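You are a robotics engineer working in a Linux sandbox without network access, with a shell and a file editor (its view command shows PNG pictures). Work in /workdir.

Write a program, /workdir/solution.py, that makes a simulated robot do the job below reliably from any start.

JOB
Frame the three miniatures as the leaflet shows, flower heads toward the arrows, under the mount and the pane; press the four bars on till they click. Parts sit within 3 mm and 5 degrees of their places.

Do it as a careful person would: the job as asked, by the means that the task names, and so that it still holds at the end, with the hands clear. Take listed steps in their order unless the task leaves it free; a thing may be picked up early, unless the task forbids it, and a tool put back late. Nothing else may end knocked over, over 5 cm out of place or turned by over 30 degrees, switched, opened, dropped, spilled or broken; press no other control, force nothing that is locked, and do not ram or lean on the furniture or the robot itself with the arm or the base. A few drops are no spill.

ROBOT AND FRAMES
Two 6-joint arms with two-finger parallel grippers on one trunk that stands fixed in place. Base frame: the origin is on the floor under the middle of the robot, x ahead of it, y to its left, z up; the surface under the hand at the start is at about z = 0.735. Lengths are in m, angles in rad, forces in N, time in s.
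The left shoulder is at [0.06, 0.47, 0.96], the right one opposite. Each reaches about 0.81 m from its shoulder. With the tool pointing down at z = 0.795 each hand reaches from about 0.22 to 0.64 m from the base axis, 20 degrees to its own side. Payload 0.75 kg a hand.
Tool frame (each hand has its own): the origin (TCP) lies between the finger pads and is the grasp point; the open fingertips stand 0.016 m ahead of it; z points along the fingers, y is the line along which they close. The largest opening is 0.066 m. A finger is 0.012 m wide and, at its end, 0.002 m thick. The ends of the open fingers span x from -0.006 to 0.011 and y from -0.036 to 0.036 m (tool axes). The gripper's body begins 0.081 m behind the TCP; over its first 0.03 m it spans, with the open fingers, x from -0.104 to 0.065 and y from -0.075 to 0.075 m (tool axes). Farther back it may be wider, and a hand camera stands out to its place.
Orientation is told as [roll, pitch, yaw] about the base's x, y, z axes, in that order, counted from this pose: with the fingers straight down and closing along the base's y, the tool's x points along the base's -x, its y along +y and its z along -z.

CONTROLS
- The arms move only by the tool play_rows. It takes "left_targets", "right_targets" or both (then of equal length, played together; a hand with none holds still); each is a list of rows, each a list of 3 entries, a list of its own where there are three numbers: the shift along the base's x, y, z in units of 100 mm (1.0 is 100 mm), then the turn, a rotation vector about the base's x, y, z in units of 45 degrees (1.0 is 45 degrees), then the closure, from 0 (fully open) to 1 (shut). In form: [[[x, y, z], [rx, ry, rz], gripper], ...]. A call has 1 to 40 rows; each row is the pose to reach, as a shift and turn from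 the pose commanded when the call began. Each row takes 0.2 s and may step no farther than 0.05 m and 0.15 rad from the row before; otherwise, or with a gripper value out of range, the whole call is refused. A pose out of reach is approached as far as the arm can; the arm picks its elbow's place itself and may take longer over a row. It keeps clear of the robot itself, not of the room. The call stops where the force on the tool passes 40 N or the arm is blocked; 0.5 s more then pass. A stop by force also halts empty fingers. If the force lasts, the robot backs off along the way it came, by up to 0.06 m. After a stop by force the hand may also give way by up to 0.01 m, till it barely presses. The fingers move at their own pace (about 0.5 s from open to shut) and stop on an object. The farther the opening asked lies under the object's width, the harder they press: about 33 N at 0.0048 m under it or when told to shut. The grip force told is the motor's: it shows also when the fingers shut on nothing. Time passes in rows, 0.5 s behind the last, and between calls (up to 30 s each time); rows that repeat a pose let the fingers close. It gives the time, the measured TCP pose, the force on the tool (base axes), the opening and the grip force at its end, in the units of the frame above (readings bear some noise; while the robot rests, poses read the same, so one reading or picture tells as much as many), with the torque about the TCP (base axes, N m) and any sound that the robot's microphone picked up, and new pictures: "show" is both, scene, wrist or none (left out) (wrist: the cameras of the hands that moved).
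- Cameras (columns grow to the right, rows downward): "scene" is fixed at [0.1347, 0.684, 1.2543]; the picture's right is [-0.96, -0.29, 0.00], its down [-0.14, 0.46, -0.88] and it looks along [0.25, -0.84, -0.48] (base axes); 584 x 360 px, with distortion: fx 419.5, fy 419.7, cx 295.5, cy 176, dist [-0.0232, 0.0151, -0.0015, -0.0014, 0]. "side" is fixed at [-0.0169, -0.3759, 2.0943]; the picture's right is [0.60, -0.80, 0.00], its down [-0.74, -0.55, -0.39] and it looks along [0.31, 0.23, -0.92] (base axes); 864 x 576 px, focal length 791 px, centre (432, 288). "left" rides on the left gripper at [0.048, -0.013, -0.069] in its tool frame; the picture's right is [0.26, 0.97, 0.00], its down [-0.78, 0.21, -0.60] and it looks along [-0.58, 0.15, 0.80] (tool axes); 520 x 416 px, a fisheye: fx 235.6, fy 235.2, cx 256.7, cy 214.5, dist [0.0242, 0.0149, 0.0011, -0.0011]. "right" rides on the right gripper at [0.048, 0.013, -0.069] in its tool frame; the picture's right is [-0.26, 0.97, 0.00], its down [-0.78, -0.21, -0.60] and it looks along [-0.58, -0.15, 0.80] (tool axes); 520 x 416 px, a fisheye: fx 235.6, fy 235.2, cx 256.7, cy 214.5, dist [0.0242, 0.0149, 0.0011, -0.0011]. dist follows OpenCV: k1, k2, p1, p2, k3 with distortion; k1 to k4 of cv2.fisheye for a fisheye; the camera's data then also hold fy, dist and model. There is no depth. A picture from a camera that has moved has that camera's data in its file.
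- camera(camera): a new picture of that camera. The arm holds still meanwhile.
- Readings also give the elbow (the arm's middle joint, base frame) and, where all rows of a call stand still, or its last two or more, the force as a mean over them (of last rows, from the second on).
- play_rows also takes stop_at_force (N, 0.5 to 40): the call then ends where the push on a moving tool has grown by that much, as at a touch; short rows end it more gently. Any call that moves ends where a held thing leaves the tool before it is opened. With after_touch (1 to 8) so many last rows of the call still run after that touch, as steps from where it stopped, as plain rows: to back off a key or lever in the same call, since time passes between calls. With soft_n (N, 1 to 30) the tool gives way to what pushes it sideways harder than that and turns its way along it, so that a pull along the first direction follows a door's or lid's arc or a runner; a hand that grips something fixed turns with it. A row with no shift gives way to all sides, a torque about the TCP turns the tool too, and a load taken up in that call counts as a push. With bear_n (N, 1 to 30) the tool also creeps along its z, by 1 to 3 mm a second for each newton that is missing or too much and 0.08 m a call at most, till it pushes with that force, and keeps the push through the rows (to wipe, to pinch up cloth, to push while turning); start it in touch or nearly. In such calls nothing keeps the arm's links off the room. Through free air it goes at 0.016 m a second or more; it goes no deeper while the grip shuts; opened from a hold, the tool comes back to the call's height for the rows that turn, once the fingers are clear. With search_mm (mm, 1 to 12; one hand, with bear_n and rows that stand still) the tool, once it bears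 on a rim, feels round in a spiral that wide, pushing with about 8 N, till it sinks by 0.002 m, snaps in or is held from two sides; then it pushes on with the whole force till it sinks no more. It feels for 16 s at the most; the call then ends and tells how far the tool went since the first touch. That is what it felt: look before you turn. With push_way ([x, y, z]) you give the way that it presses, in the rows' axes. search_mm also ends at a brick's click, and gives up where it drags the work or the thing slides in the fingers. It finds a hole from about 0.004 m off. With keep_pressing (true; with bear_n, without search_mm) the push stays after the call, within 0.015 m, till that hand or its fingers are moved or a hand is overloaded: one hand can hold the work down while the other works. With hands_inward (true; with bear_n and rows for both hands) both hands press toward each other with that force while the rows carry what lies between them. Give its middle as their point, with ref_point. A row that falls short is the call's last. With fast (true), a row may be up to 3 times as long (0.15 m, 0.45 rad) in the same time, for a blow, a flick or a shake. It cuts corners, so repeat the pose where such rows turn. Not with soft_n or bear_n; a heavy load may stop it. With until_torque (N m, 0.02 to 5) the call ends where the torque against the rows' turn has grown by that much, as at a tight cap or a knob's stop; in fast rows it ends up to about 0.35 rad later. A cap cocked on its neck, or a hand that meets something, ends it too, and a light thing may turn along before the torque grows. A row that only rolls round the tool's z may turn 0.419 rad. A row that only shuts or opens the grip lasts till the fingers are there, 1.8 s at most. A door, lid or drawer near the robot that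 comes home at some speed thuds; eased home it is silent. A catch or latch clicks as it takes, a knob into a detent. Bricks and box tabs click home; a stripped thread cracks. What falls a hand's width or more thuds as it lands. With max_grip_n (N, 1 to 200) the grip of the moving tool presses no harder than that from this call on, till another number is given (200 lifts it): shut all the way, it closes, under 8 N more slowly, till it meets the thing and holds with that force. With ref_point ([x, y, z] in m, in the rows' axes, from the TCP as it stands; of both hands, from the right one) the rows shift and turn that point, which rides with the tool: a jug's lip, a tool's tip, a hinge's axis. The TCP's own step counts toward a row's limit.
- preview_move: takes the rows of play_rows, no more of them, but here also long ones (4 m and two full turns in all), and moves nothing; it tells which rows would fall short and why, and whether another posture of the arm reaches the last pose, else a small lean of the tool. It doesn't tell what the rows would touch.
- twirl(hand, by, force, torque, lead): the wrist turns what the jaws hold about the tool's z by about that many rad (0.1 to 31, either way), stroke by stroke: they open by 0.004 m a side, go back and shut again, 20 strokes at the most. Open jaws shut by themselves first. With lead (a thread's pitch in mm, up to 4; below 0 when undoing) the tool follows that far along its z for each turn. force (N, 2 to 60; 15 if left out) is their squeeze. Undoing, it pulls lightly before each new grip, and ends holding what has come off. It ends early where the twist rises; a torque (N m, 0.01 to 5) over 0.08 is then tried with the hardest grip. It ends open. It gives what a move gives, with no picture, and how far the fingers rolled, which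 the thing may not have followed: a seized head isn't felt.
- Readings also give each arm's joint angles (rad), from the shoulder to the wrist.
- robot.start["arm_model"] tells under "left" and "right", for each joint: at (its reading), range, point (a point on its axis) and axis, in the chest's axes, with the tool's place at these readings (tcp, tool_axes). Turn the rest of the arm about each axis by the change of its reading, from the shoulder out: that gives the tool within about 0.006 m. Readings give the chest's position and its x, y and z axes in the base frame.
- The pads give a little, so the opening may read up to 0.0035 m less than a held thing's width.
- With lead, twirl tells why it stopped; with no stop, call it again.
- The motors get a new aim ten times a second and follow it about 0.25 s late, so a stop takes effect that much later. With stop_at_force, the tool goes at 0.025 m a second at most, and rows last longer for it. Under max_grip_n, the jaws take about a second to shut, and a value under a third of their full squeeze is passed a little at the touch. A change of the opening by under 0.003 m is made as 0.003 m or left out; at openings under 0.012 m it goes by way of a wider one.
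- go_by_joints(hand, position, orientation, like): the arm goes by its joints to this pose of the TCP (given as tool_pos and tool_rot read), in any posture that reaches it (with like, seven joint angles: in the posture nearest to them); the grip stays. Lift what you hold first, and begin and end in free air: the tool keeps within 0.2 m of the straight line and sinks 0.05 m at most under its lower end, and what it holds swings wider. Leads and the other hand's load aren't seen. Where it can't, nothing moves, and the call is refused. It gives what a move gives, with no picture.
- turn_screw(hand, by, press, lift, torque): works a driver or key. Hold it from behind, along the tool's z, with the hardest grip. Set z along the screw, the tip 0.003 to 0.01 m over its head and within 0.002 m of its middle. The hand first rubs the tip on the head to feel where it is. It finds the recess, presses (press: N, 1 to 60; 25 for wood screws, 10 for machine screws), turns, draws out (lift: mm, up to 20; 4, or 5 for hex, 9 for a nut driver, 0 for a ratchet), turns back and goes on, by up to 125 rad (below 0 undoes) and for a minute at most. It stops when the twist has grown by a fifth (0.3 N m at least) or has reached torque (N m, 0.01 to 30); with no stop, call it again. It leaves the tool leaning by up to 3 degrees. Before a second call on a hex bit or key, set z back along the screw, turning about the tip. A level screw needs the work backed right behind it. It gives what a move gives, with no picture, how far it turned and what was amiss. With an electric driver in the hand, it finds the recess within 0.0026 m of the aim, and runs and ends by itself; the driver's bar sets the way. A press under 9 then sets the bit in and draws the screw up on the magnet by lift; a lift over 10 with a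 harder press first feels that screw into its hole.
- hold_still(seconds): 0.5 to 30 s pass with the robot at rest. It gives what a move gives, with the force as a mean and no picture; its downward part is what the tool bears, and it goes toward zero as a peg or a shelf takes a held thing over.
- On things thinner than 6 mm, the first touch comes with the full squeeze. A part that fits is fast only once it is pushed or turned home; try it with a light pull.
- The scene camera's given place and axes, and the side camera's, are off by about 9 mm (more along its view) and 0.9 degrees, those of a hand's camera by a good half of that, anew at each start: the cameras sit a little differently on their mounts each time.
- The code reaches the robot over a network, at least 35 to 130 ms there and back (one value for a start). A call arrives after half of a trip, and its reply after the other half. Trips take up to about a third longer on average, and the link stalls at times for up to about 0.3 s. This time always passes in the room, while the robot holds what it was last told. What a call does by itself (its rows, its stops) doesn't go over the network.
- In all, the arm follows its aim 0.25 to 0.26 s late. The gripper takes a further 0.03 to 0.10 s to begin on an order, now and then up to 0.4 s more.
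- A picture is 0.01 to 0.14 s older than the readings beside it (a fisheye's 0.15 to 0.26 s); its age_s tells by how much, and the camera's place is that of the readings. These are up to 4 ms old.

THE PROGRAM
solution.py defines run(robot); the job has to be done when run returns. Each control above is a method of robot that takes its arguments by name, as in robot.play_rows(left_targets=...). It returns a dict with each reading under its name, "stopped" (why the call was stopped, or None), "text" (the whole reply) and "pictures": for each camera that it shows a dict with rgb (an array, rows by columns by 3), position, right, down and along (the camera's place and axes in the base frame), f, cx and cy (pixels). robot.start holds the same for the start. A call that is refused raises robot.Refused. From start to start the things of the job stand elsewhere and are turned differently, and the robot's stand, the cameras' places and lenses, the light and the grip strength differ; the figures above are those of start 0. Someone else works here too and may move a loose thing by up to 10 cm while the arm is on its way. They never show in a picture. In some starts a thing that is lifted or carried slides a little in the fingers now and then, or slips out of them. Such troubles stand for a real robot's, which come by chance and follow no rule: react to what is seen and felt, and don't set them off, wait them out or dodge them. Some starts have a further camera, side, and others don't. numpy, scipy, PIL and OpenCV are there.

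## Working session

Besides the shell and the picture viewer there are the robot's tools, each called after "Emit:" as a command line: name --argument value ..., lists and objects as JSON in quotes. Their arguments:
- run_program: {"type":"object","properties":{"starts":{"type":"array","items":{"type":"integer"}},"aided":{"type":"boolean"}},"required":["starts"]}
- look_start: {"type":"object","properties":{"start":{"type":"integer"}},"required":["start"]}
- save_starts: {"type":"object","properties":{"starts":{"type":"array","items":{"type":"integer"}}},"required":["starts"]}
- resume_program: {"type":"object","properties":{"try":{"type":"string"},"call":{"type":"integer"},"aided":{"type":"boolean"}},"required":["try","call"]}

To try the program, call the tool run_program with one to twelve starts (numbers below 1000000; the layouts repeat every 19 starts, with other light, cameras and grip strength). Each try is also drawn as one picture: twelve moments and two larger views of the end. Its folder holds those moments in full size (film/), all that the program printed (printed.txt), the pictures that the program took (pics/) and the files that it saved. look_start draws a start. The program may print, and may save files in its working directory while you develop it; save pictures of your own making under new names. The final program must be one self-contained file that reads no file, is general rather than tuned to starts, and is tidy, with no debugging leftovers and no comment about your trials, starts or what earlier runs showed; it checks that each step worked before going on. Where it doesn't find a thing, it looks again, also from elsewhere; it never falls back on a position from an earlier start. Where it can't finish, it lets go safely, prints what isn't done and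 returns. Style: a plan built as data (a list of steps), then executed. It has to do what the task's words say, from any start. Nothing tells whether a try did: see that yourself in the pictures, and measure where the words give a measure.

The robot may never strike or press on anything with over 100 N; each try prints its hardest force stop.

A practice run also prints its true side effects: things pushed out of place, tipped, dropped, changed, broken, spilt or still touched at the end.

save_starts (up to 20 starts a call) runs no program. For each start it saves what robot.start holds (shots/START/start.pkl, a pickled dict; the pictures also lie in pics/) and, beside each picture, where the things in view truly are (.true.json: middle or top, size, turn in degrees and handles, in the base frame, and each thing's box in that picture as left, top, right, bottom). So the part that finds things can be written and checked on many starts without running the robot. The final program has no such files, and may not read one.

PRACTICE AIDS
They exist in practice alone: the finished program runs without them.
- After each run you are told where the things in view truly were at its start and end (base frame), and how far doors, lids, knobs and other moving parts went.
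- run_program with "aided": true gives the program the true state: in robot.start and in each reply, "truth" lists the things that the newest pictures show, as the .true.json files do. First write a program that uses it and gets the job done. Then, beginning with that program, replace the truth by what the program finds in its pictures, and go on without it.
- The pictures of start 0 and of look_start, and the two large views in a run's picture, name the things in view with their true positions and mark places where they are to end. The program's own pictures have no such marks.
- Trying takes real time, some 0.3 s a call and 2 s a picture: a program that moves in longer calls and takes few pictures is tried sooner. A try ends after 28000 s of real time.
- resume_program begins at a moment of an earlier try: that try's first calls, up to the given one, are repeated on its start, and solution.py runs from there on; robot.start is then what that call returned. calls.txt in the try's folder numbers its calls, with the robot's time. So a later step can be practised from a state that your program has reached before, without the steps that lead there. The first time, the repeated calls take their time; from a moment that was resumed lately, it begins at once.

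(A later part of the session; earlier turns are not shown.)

View /workdir/w/side0.png

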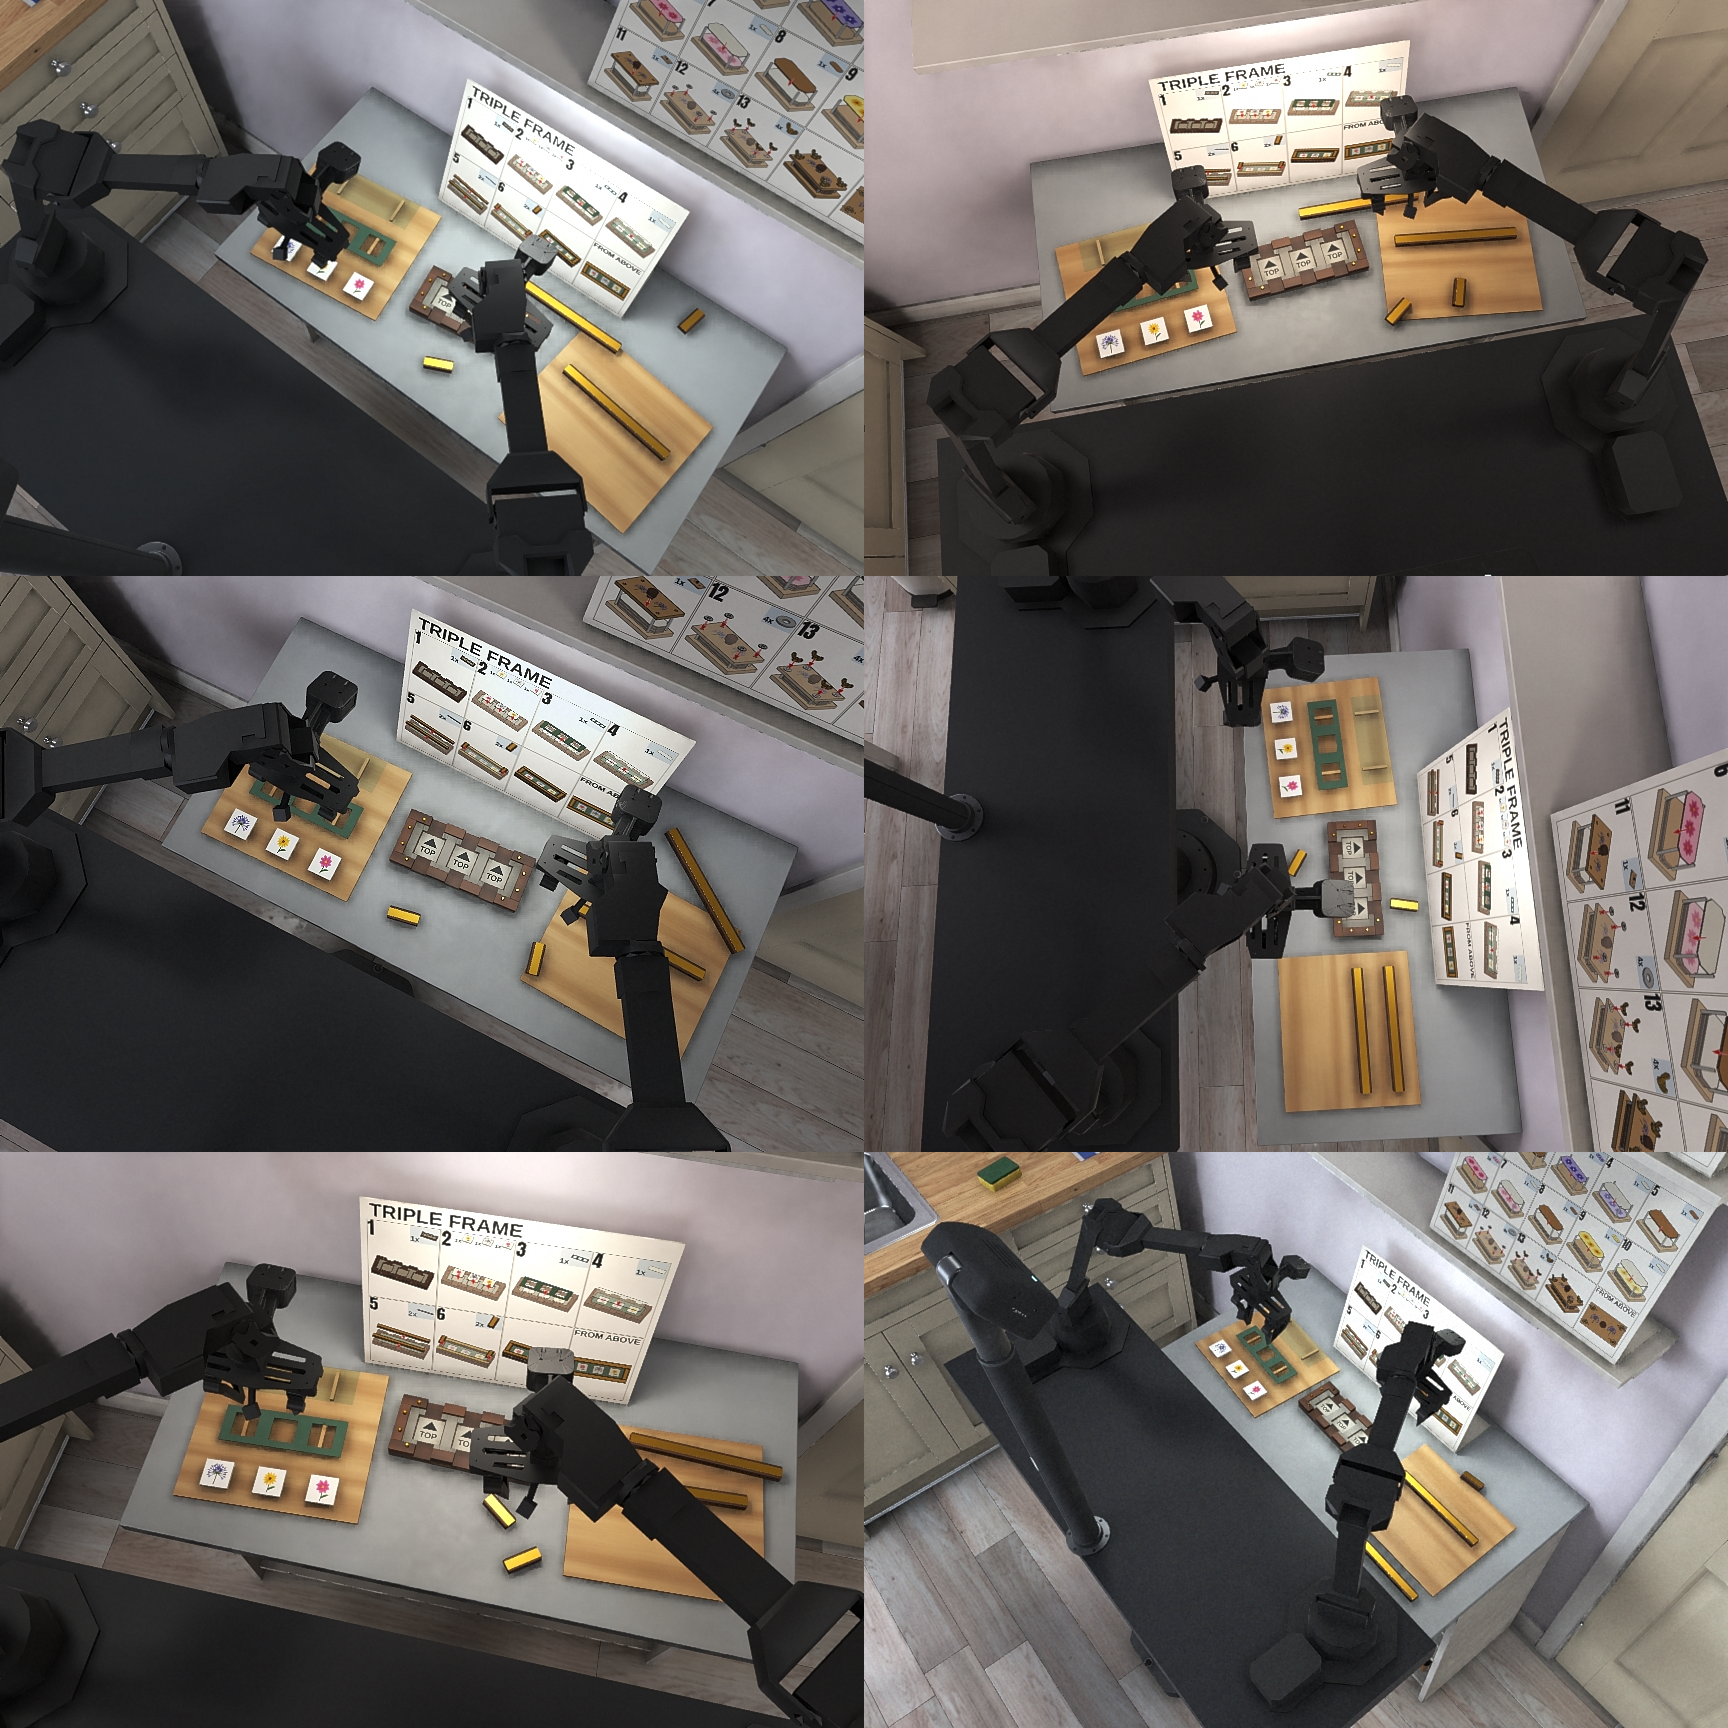

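View /workdir/w/side1.png

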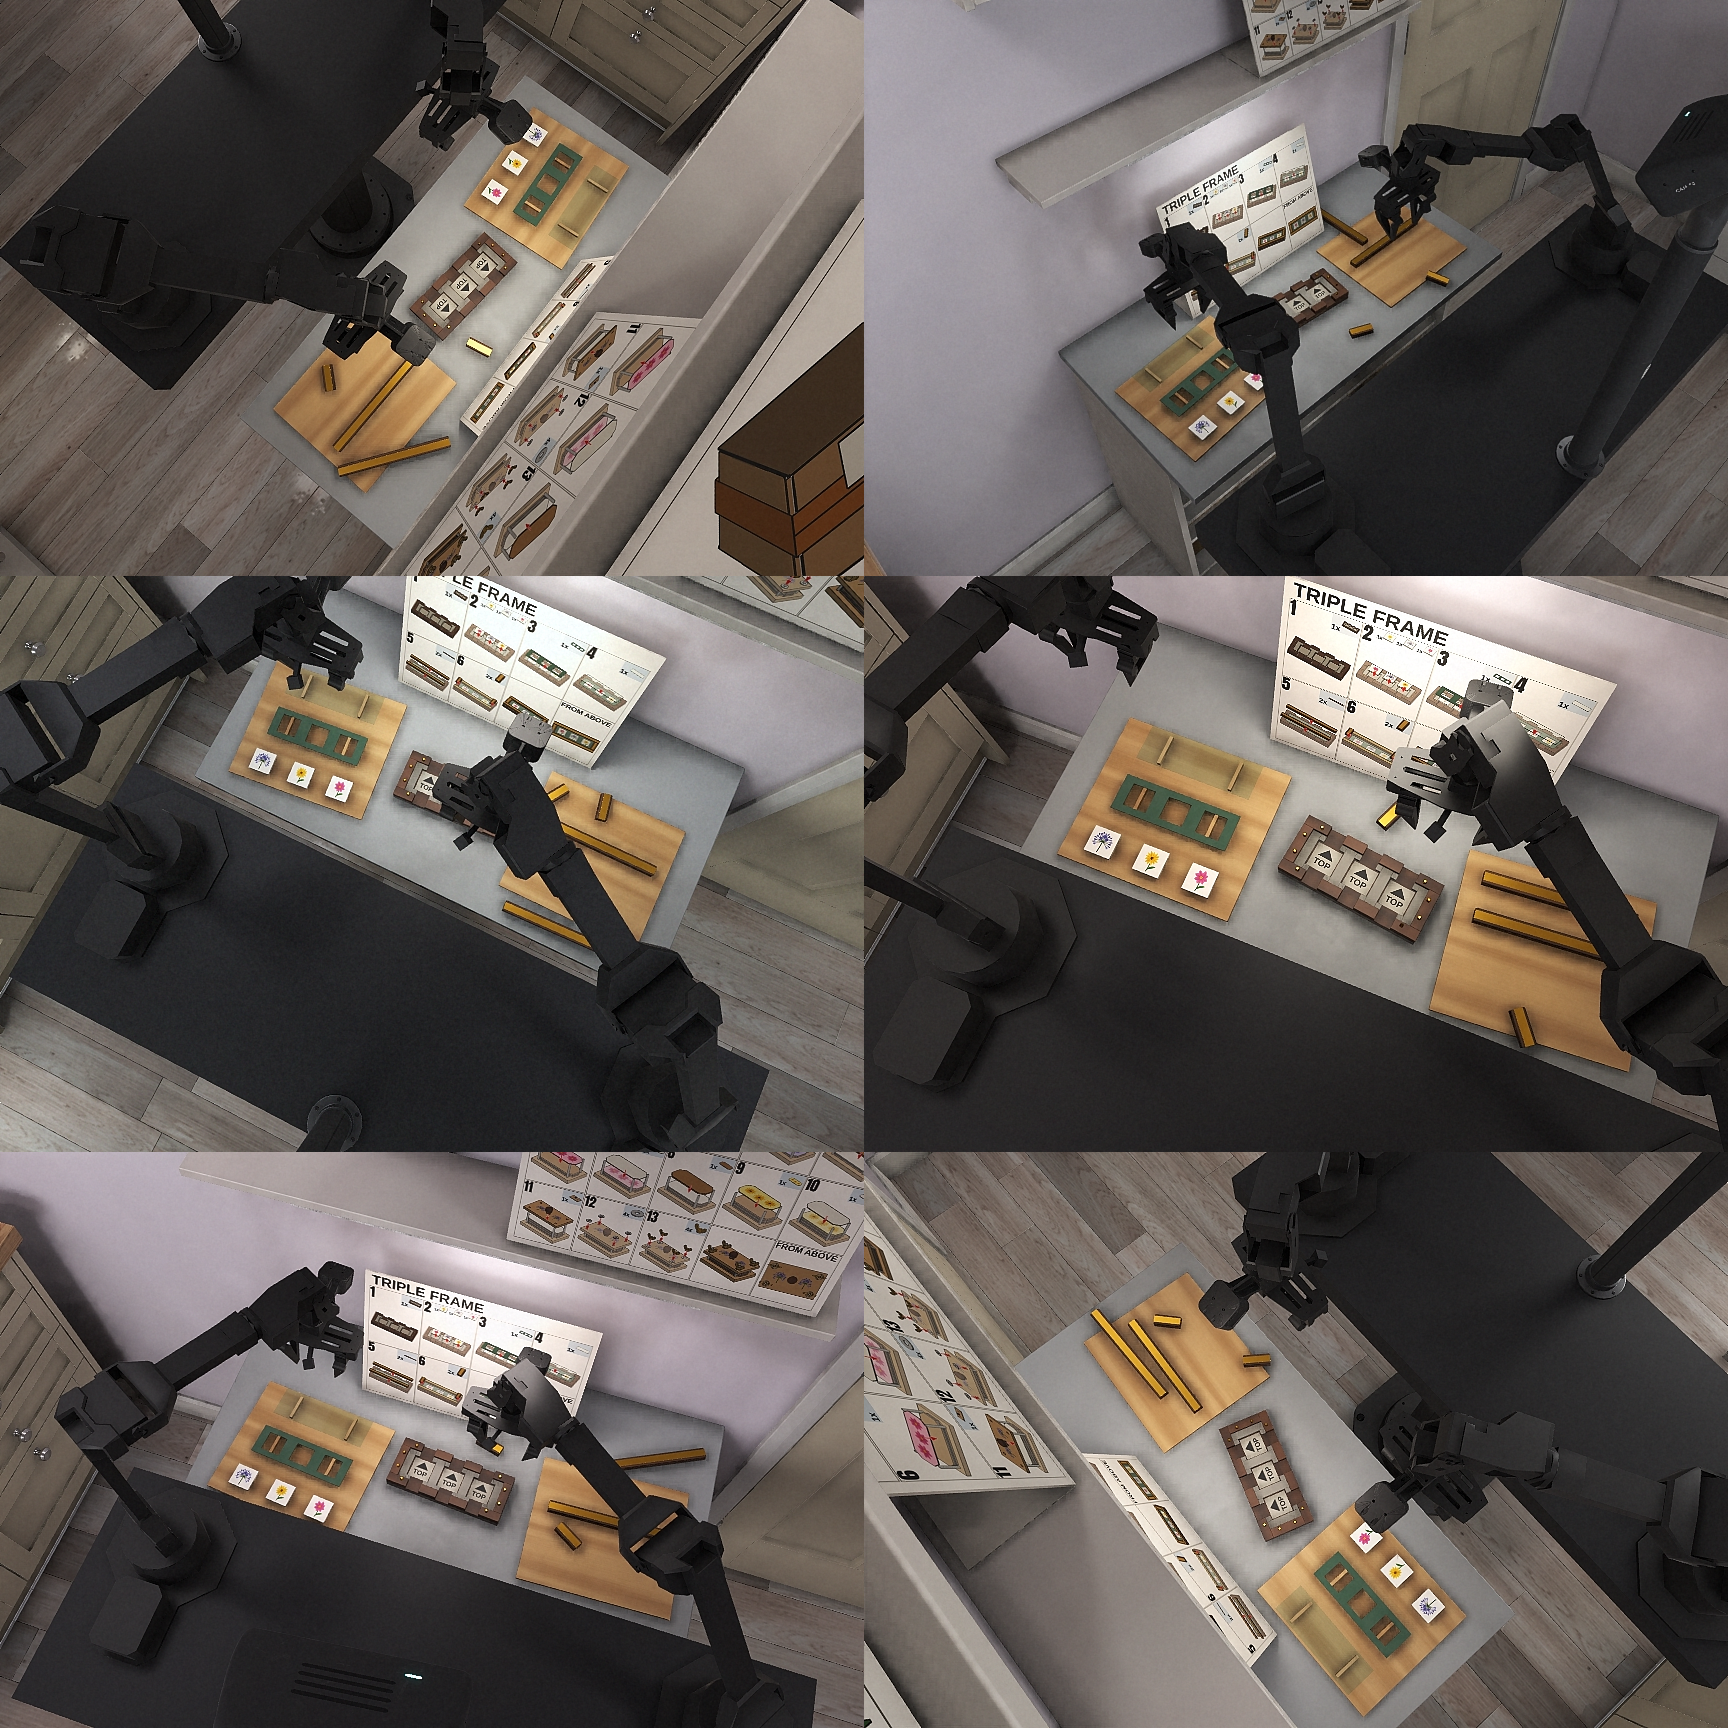

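View /workdir/w/side2.png

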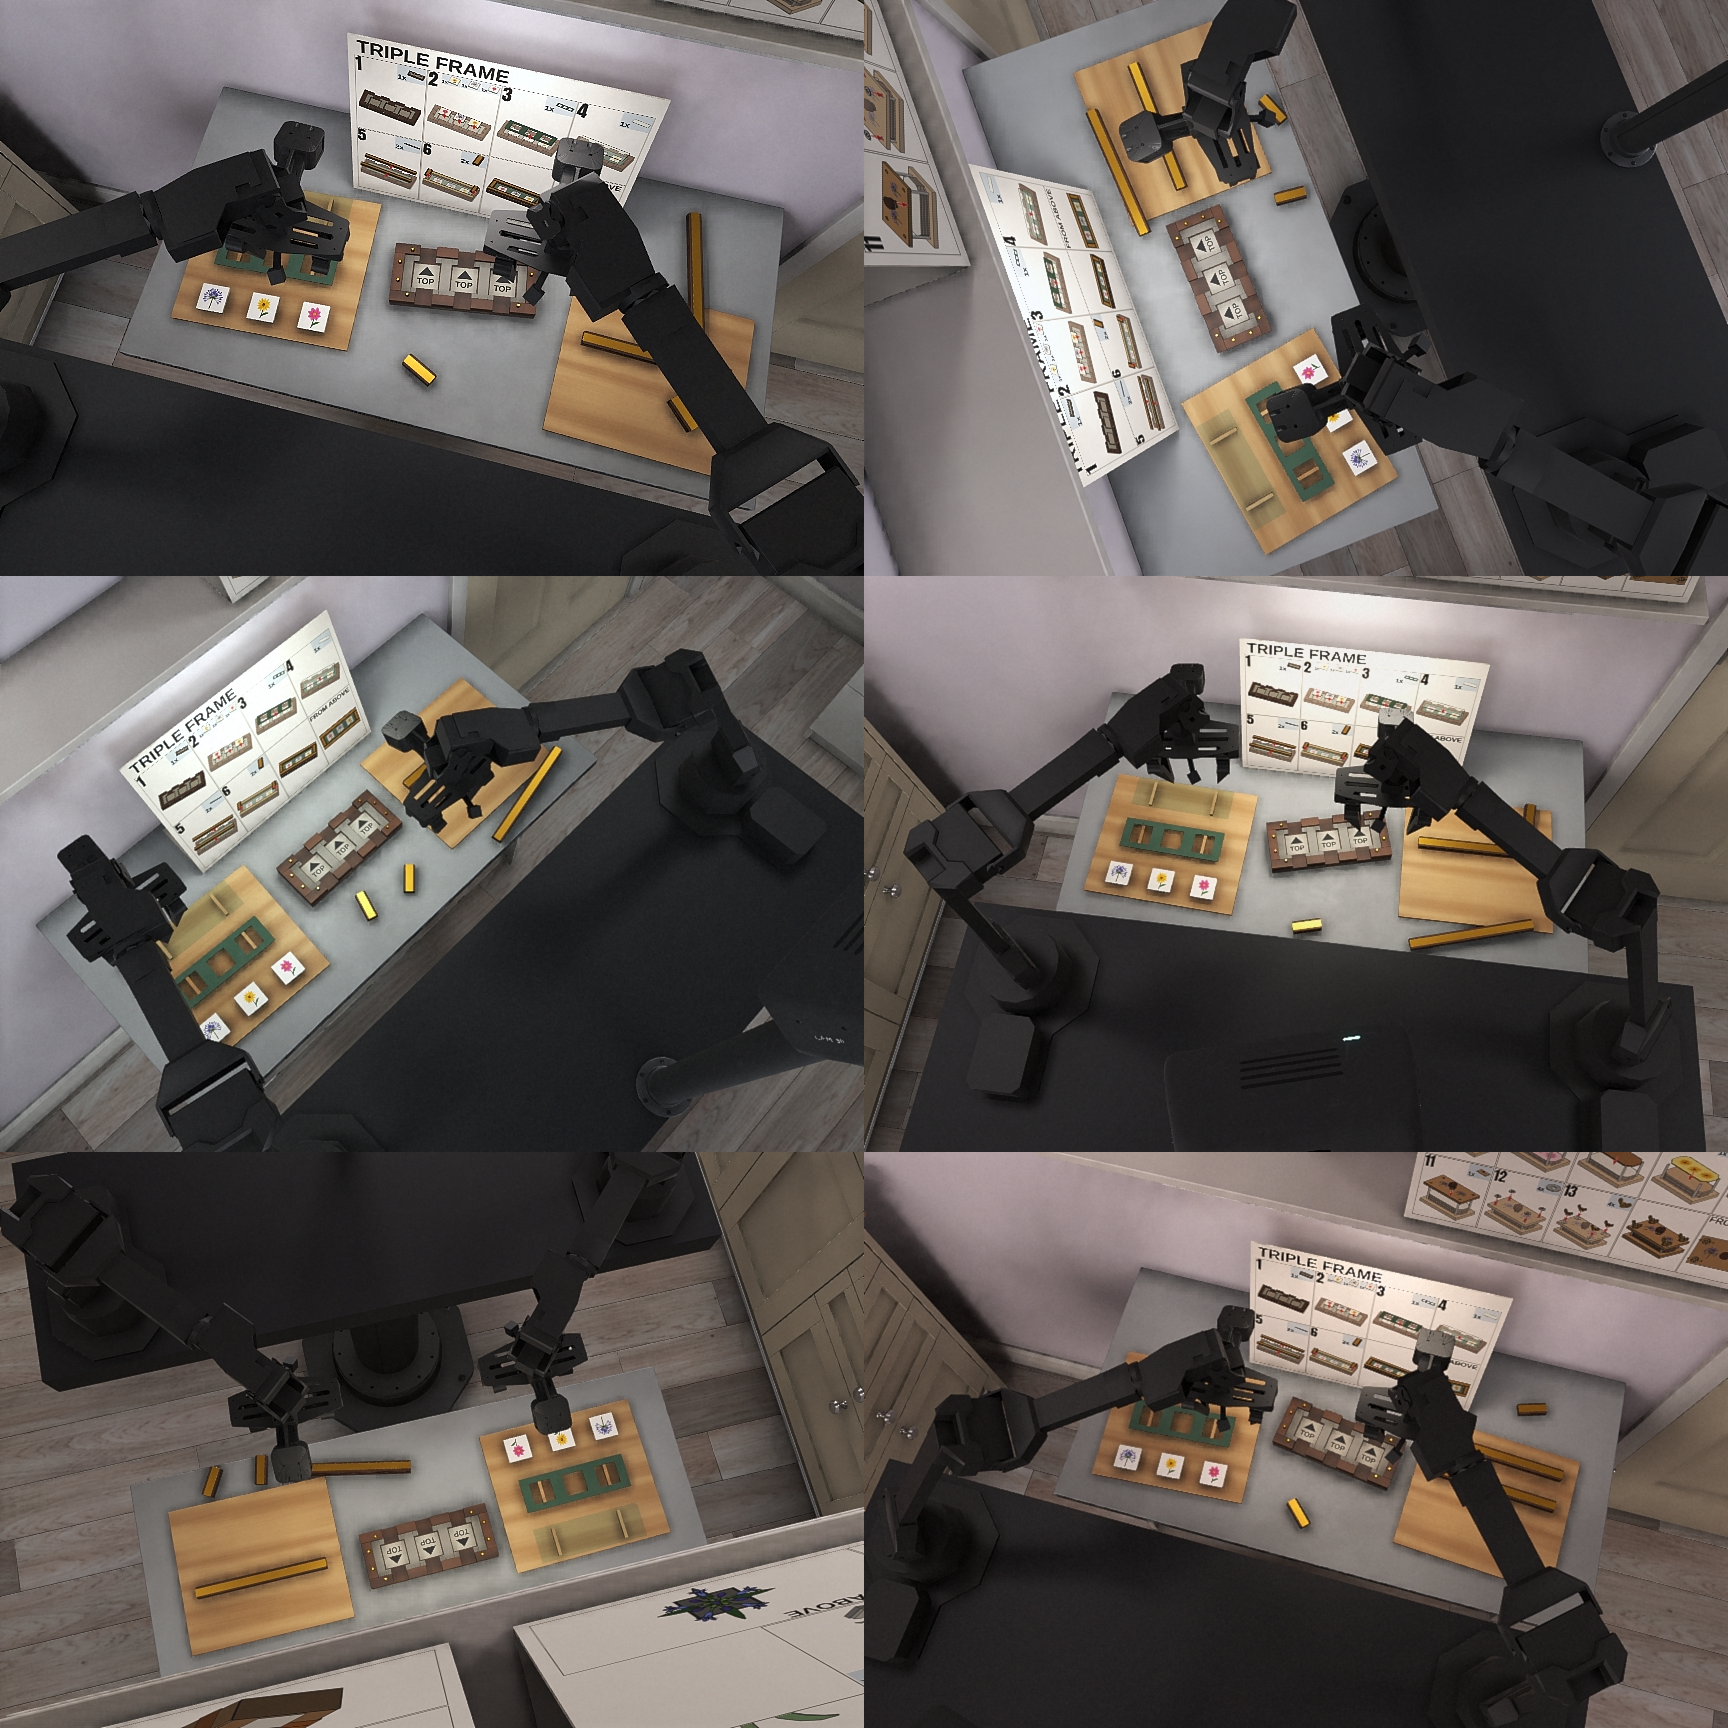

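```bash
cd /workdir; tail -n +130 w/truth.txt | grep -v "purple\|pink\|mount\|pane"
```

```text
triple picture frame         [0.344, 0.055, 0.751] [0.225, 0.095, 0.031] -98.0 0 [0.735, 0.766] 
yellow daisy miniature       [0.253, 0.352, 0.749] [0.042, 0.042, 0.006] -90.0 0 [0.746, 0.752] 
long frame bar               [0.422, -0.224, 0.747] [0.225, 0.021, 0.013] -86.0 0 [0.741, 0.754] 
long frame bar               [0.362, -0.228, 0.747] [0.225, 0.021, 0.013] -86.0 0 [0.741, 0.754] 
short frame bar              [0.461, 0.045, 0.741] [0.021, 0.052, 0.013] 67.0 0 [0.735, 0.748] 
short frame bar              [0.225, -0.227, 0.747] [0.021, 0.052, 0.013] 125.0 0 [0.741, 0.754] 
leaflet                      [0.57, 0.058, 0.882] [0.42, 0.121, 0.295] -90.0 0 [0.735, 1.03] 
board for pictures           [0.338, 0.352, 0.742] [0.28, 0.25, 0.014] -90.0 0 [0.735, 0.749] 
board for frame bars         [0.337, -0.23, 0.738] [0.28, 0.25, 0.006] -86.0 0 [0.735, 0.741] 
leaflet                      [0.574, -0.165, 1.417] [0.42, 0.121, 0.295] -90.0 0 [1.27, 1.565] 
--- 10
triple picture frame         [0.361, 0.064, 0.751] [0.225, 0.095, 0.031] -94.0 0 [0.735, 0.766] 
yellow daisy miniature       [0.239, 0.36, 0.749] [0.042, 0.042, 0.006] -96.0 0 [0.746, 0.752] 
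long frame bar               [0.519, -0.287, 0.745] [0.225, 0.021, 0.013] -63.0 3 [0.735, 0.755] 
long frame bar               [0.373, -0.238, 0.747] [0.225, 0.021, 0.013] -88.0 0 [0.741, 0.754] 
short frame bar              [0.459, 0.014, 0.741] [0.021, 0.052, 0.013] -16.0 0 [0.735, 0.748] 
short frame bar              [0.322, -0.175, 0.747] [0.021, 0.052, 0.013] -33.0 0 [0.741, 0.754] 
leaflet                      [0.559, 0.083, 0.882] [0.42, 0.121, 0.295] -90.0 0 [0.735, 1.03] 
board for pictures           [0.323, 0.352, 0.742] [0.28, 0.25, 0.014] -96.0 0 [0.735, 0.749] 
board for frame bars         [0.349, -0.239, 0.738] [0.28, 0.25, 0.006] -88.0 0 [0.735, 0.741] 
--- 11
triple picture frame         [0.491, -0.13, 0.751] [0.225, 0.095, 0.031] -107.0 0 [0.735, 0.766] 
yellow daisy miniature       [0.424, 0.155, 0.749] [0.042, 0.042, 0.006] -89.0 0 [0.746, 0.752] 
long frame bar               [0.54, -0.487, 0.747] [0.225, 0.021, 0.013] 90.0 0 [0.741, 0.754] 
long frame bar               [0.503, -0.422, 0.747] [0.225, 0.021, 0.013] -93.0 0 [0.741, 0.754] 
short frame bar              [0.442, -0.491, 0.747] [0.021, 0.052, 0.013] -137.0 0 [0.741, 0.754] 
short frame bar              [0.36, -0.315, 0.747] [0.021, 0.052, 0.013] -126.0 0 [0.741, 0.754] 
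board for pictures           [0.509, 0.156, 0.742] [0.28, 0.25, 0.014] -89.0 0 [0.735, 0.749] 
board for frame bars         [0.478, -0.421, 0.738] [0.28, 0.25, 0.006] -93.0 0 [0.735, 0.741] 
leaflet                      [0.716, -0.11, 0.882] [0.42, 0.121, 0.295] -90.0 0 [0.735, 1.03] 
--- 12
triple picture frame         [0.445, -0.088, 0.751] [0.225, 0.095, 0.031] -82.0 0 [0.735, 0.766] 
yellow daisy miniature       [0.327, 0.201, 0.749] [0.042, 0.042, 0.006] -87.0 0 [0.746, 0.752] 
long frame bar               [0.535, -0.439, 0.746] [0.225, 0.021, 0.013] -172.0 2 [0.735, 0.757] 
long frame bar               [0.395, -0.396, 0.747] [0.225, 0.021, 0.013] -92.0 0 [0.741, 0.754] 
short frame bar              [0.292, -0.054, 0.741] [0.021, 0.052, 0.013] -27.0 0 [0.735, 0.748] 
short frame bar              [0.321, -0.448, 0.747] [0.021, 0.052, 0.013] -47.0 0 [0.741, 0.754] 
board for pictures           [0.412, 0.206, 0.742] [0.28, 0.25, 0.014] -87.0 0 [0.735, 0.749] 
leaflet                      [0.622, -0.085, 0.882] [0.42, 0.121, 0.295] -90.0 0 [0.735, 1.03] 
board for frame bars         [0.37, -0.395, 0.738] [0.28, 0.25, 0.006] -92.0 0 [0.735, 0.741] 
leaflet                      [0.624, -0.315, 1.417] [0.42, 0.121, 0.295] -90.0 0 [1.27, 1.565] 
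--- 13
triple picture frame         [0.464, -0.032, 0.751] [0.225, 0.095, 0.031] -88.0 0 [0.735, 0.766] 
yellow daisy miniature       [0.365, 0.243, 0.749] [0.042, 0.042, 0.006] -81.0 0 [0.746, 0.752] 
long frame bar               [0.558, -0.257, 0.747] [0.225, 0.021, 0.013] -87.0 0 [0.741, 0.754] 
long frame bar               [0.471, -0.307, 0.747] [0.225, 0.021, 0.013] -89.0 0 [0.741, 0.754] 
short frame bar              [0.305, -0.121, 0.741] [0.021, 0.052, 0.013] -96.0 0 [0.735, 0.748] 
short frame bar              [0.28, -0.268, 0.741] [0.021, 0.052, 0.013] 21.0 0 [0.735, 0.748] 
board for frame bars         [0.446, -0.307, 0.738] [0.28, 0.25, 0.006] -89.0 0 [0.735, 0.741] 
leaflet                      [0.672, -0.035, 0.882] [0.42, 0.121, 0.295] -90.0 0 [0.735, 1.03] 
board for pictures           [0.449, 0.256, 0.742] [0.28, 0.25, 0.014] -81.0 0 [0.735, 0.749] 
--- 14
triple picture frame         [0.47, 0.065, 0.751] [0.225, 0.095, 0.031] -90.0 0 [0.735, 0.766] 
yellow daisy miniature       [0.37, 0.362, 0.749] [0.042, 0.042, 0.006] -93.0 0 [0.746, 0.752] 
long frame bar               [0.303, -0.261, 0.745] [0.225, 0.021, 0.013] -78.0 6 [0.735, 0.755] 
long frame bar               [0.475, -0.22, 0.747] [0.225, 0.021, 0.013] -90.0 0 [0.741, 0.754] 
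short frame bar              [0.356, 0.108, 0.741] [0.021, 0.052, 0.013] 73.0 0 [0.735, 0.748] 
short frame bar              [0.338, 0.017, 0.741] [0.021, 0.052, 0.013] -135.0 0 [0.735, 0.748] 
board for pictures           [0.455, 0.358, 0.742] [0.28, 0.25, 0.014] -93.0 0 [0.735, 0.749] 
board for frame bars         [0.45, -0.22, 0.738] [0.28, 0.25, 0.006] -90.0 0 [0.735, 0.741] 
leaflet                      [0.672, 0.065, 0.882] [0.42, 0.121, 0.295] -90.0 0 [0.735, 1.03] 
--- 15
triple picture frame         [0.405, 0.017, 0.751] [0.225, 0.095, 0.031] -76.0 0 [0.735, 0.766] 
yellow daisy miniature       [0.287, 0.314, 0.749] [0.042, 0.042, 0.006] -93.0 0 [0.746, 0.752] 
long frame bar               [0.253, -0.257, 0.745] [0.225, 0.021, 0.013] -74.0 6 [0.735, 0.756] 
long frame bar               [0.425, -0.264, 0.747] [0.225, 0.021, 0.013] -90.0 0 [0.741, 0.754] 
short frame bar              [0.235, 0.038, 0.741] [0.021, 0.052, 0.013] -165.0 0 [0.735, 0.748] 
short frame bar              [0.502, -0.359, 0.747] [0.021, 0.052, 0.013] -95.0 0 [0.741, 0.754] 
board for pictures           [0.372, 0.31, 0.742] [0.28, 0.25, 0.014] -93.0 0 [0.735, 0.749] 
leaflet                      [0.609, -0.008, 0.882] [0.42, 0.121, 0.295] -90.0 0 [0.735, 1.03] 
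board for frame bars         [0.4, -0.264, 0.738] [0.28, 0.25, 0.006] -90.0 0 [0.735, 0.741] 
--- 16
triple picture frame         [0.588, -0.03, 0.751] [0.225, 0.095, 0.031] -89.0 0 [0.735, 0.766] 
yellow daisy miniature       [0.455, 0.244, 0.749] [0.042, 0.042, 0.006] -88.0 0 [0.746, 0.752] 
long frame bar               [0.421, -0.139, 0.744] [0.225, 0.021, 0.013] 79.0 17 [0.735, 0.754] 
long frame bar               [0.575, -0.32, 0.747] [0.225, 0.021, 0.013] -90.0 0 [0.741, 0.754] 
short frame bar              [0.389, -0.287, 0.741] [0.021, 0.052, 0.013] 78.0 0 [0.735, 0.748] 
short frame bar              [0.39, -0.375, 0.741] [0.021, 0.052, 0.013] -118.0 0 [0.735, 0.748] 
board for pictures           [0.54, 0.246, 0.742] [0.28, 0.25, 0.014] -88.0 0 [0.735, 0.749] 
board for frame bars         [0.55, -0.32, 0.738] [0.28, 0.25, 0.006] -90.0 0 [0.735, 0.741] 
leaflet                      [0.766, -0.018, 0.882] [0.42, 0.121, 0.295] -90.0 0 [0.735, 1.03] 
--- 17
triple picture frame         [0.434, -0.127, 0.751] [0.225, 0.095, 0.031] -98.0 0 [0.735, 0.766] 
yellow daisy miniature       [0.312, 0.156, 0.749] [0.042, 0.042, 0.006] -86.0 0 [0.746, 0.752] 
long frame bar               [0.484, -0.416, 0.747] [0.225, 0.021, 0.013] -93.0 0 [0.741, 0.754] 
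long frame bar               [0.425, -0.412, 0.747] [0.225, 0.021, 0.013] -93.0 0 [0.741, 0.754] 
short frame bar              [0.594, -0.455, 0.741] [0.021, 0.052, 0.013] -163.0 0 [0.735, 0.748] 
short frame bar              [0.289, -0.09, 0.741] [0.021, 0.052, 0.013] 135.0 0 [0.735, 0.748] 
board for pictures           [0.396, 0.161, 0.742] [0.28, 0.25, 0.014] -86.0 0 [0.735, 0.749] 
leaflet                      [0.614, -0.131, 0.882] [0.42, 0.121, 0.295] -89.0 0 [0.735, 1.03] 
board for frame bars         [0.4, -0.411, 0.738] [0.28, 0.25, 0.006] -93.0 0 [0.735, 0.741] 
leaflet                      [0.624, -0.365, 1.417] [0.42, 0.121, 0.295] -90.0 0 [1.27, 1.565] 
--- 18
triple picture frame         [0.484, 0.025, 0.751] [0.225, 0.095, 0.031] -88.0 0 [0.735, 0.766] 
yellow daisy miniature       [0.336, 0.305, 0.749] [0.042, 0.042, 0.006] -91.0 0 [0.746, 0.752] 
long frame bar               [0.577, -0.309, 0.747] [0.225, 0.021, 0.013] -53.0 4 [0.735, 0.758] 
long frame bar               [0.462, -0.248, 0.747] [0.225, 0.021, 0.013] -89.0 0 [0.741, 0.754] 
short frame bar              [0.341, 0.051, 0.741] [0.021, 0.052, 0.013] 168.0 0 [0.735, 0.748] 
short frame bar              [0.397, -0.349, 0.747] [0.021, 0.052, 0.013] 85.0 0 [0.741, 0.754] 
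board for frame bars         [0.437, -0.249, 0.738] [0.28, 0.25, 0.006] -89.0 0 [0.735, 0.741] 
leaflet                      [0.662, 0.019, 0.882] [0.42, 0.121, 0.295] -91.0 0 [0.735, 1.03] 
board for pictures           [0.421, 0.303, 0.742] [0.28, 0.25, 0.014] -91.0 0 [0.735, 0.749] 
--- 19
triple picture frame         [0.453, -0.128, 0.751] [0.225, 0.095, 0.031] -82.0 0 [0.735, 0.766] 
yellow daisy miniature       [0.358, 0.157, 0.749] [0.042, 0.042, 0.006] -83.0 0 [0.746, 0.752] 
long frame bar               [0.557, -0.261, 0.746] [0.225, 0.021, 0.013] -92.0 2 [0.735, 0.757] 
long frame bar               [0.454, -0.428, 0.747] [0.225, 0.021, 0.013] -97.0 0 [0.741, 0.754] 
short frame bar              [0.684, -0.451, 0.741] [0.021, 0.052, 0.013] -102.0 0 [0.735, 0.748] 
short frame bar              [0.338, -0.13, 0.741] [0.021, 0.052, 0.013] 25.0 0 [0.735, 0.748] 
leaflet                      [0.672, -0.135, 0.882] [0.42, 0.121, 0.295] -90.0 0 [0.735, 1.03] 
board for frame bars         [0.429, -0.425, 0.738] [0.28, 0.25, 0.006] -97.0 0 [0.735, 0.741] 
board for pictures           [0.442, 0.168, 0.742] [0.28, 0.25, 0.014] -83.0 0 [0.735, 0.749] 
leaflet                      [0.674, -0.365, 1.417] [0.42, 0.121, 0.295] -90.0 0 [1.27, 1.565] 
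```

```bash
cd /workdir; python3 -c "
from PIL import Image
im=Image.open('shots/9/pics/000_side.png').crop((380,200,620,400)).resize((1440,1200),Image.LANCZOS); im.save('w/a.png')
im=Image.open('shots/4/pics/000_side.png').crop((350,30,700,260)).resize((1750,1150),Image.LANCZOS); im.save('w/b.png')
im=Image.new('RGB',(584*4,360*5))
for i in range(20): im.paste(Image.open(f'shots/{i}/pics/000_scene.png'),((i%4)*584,(i//4)*360))
im.save('w/scenes.png')
"
```

```text
(no output)
```

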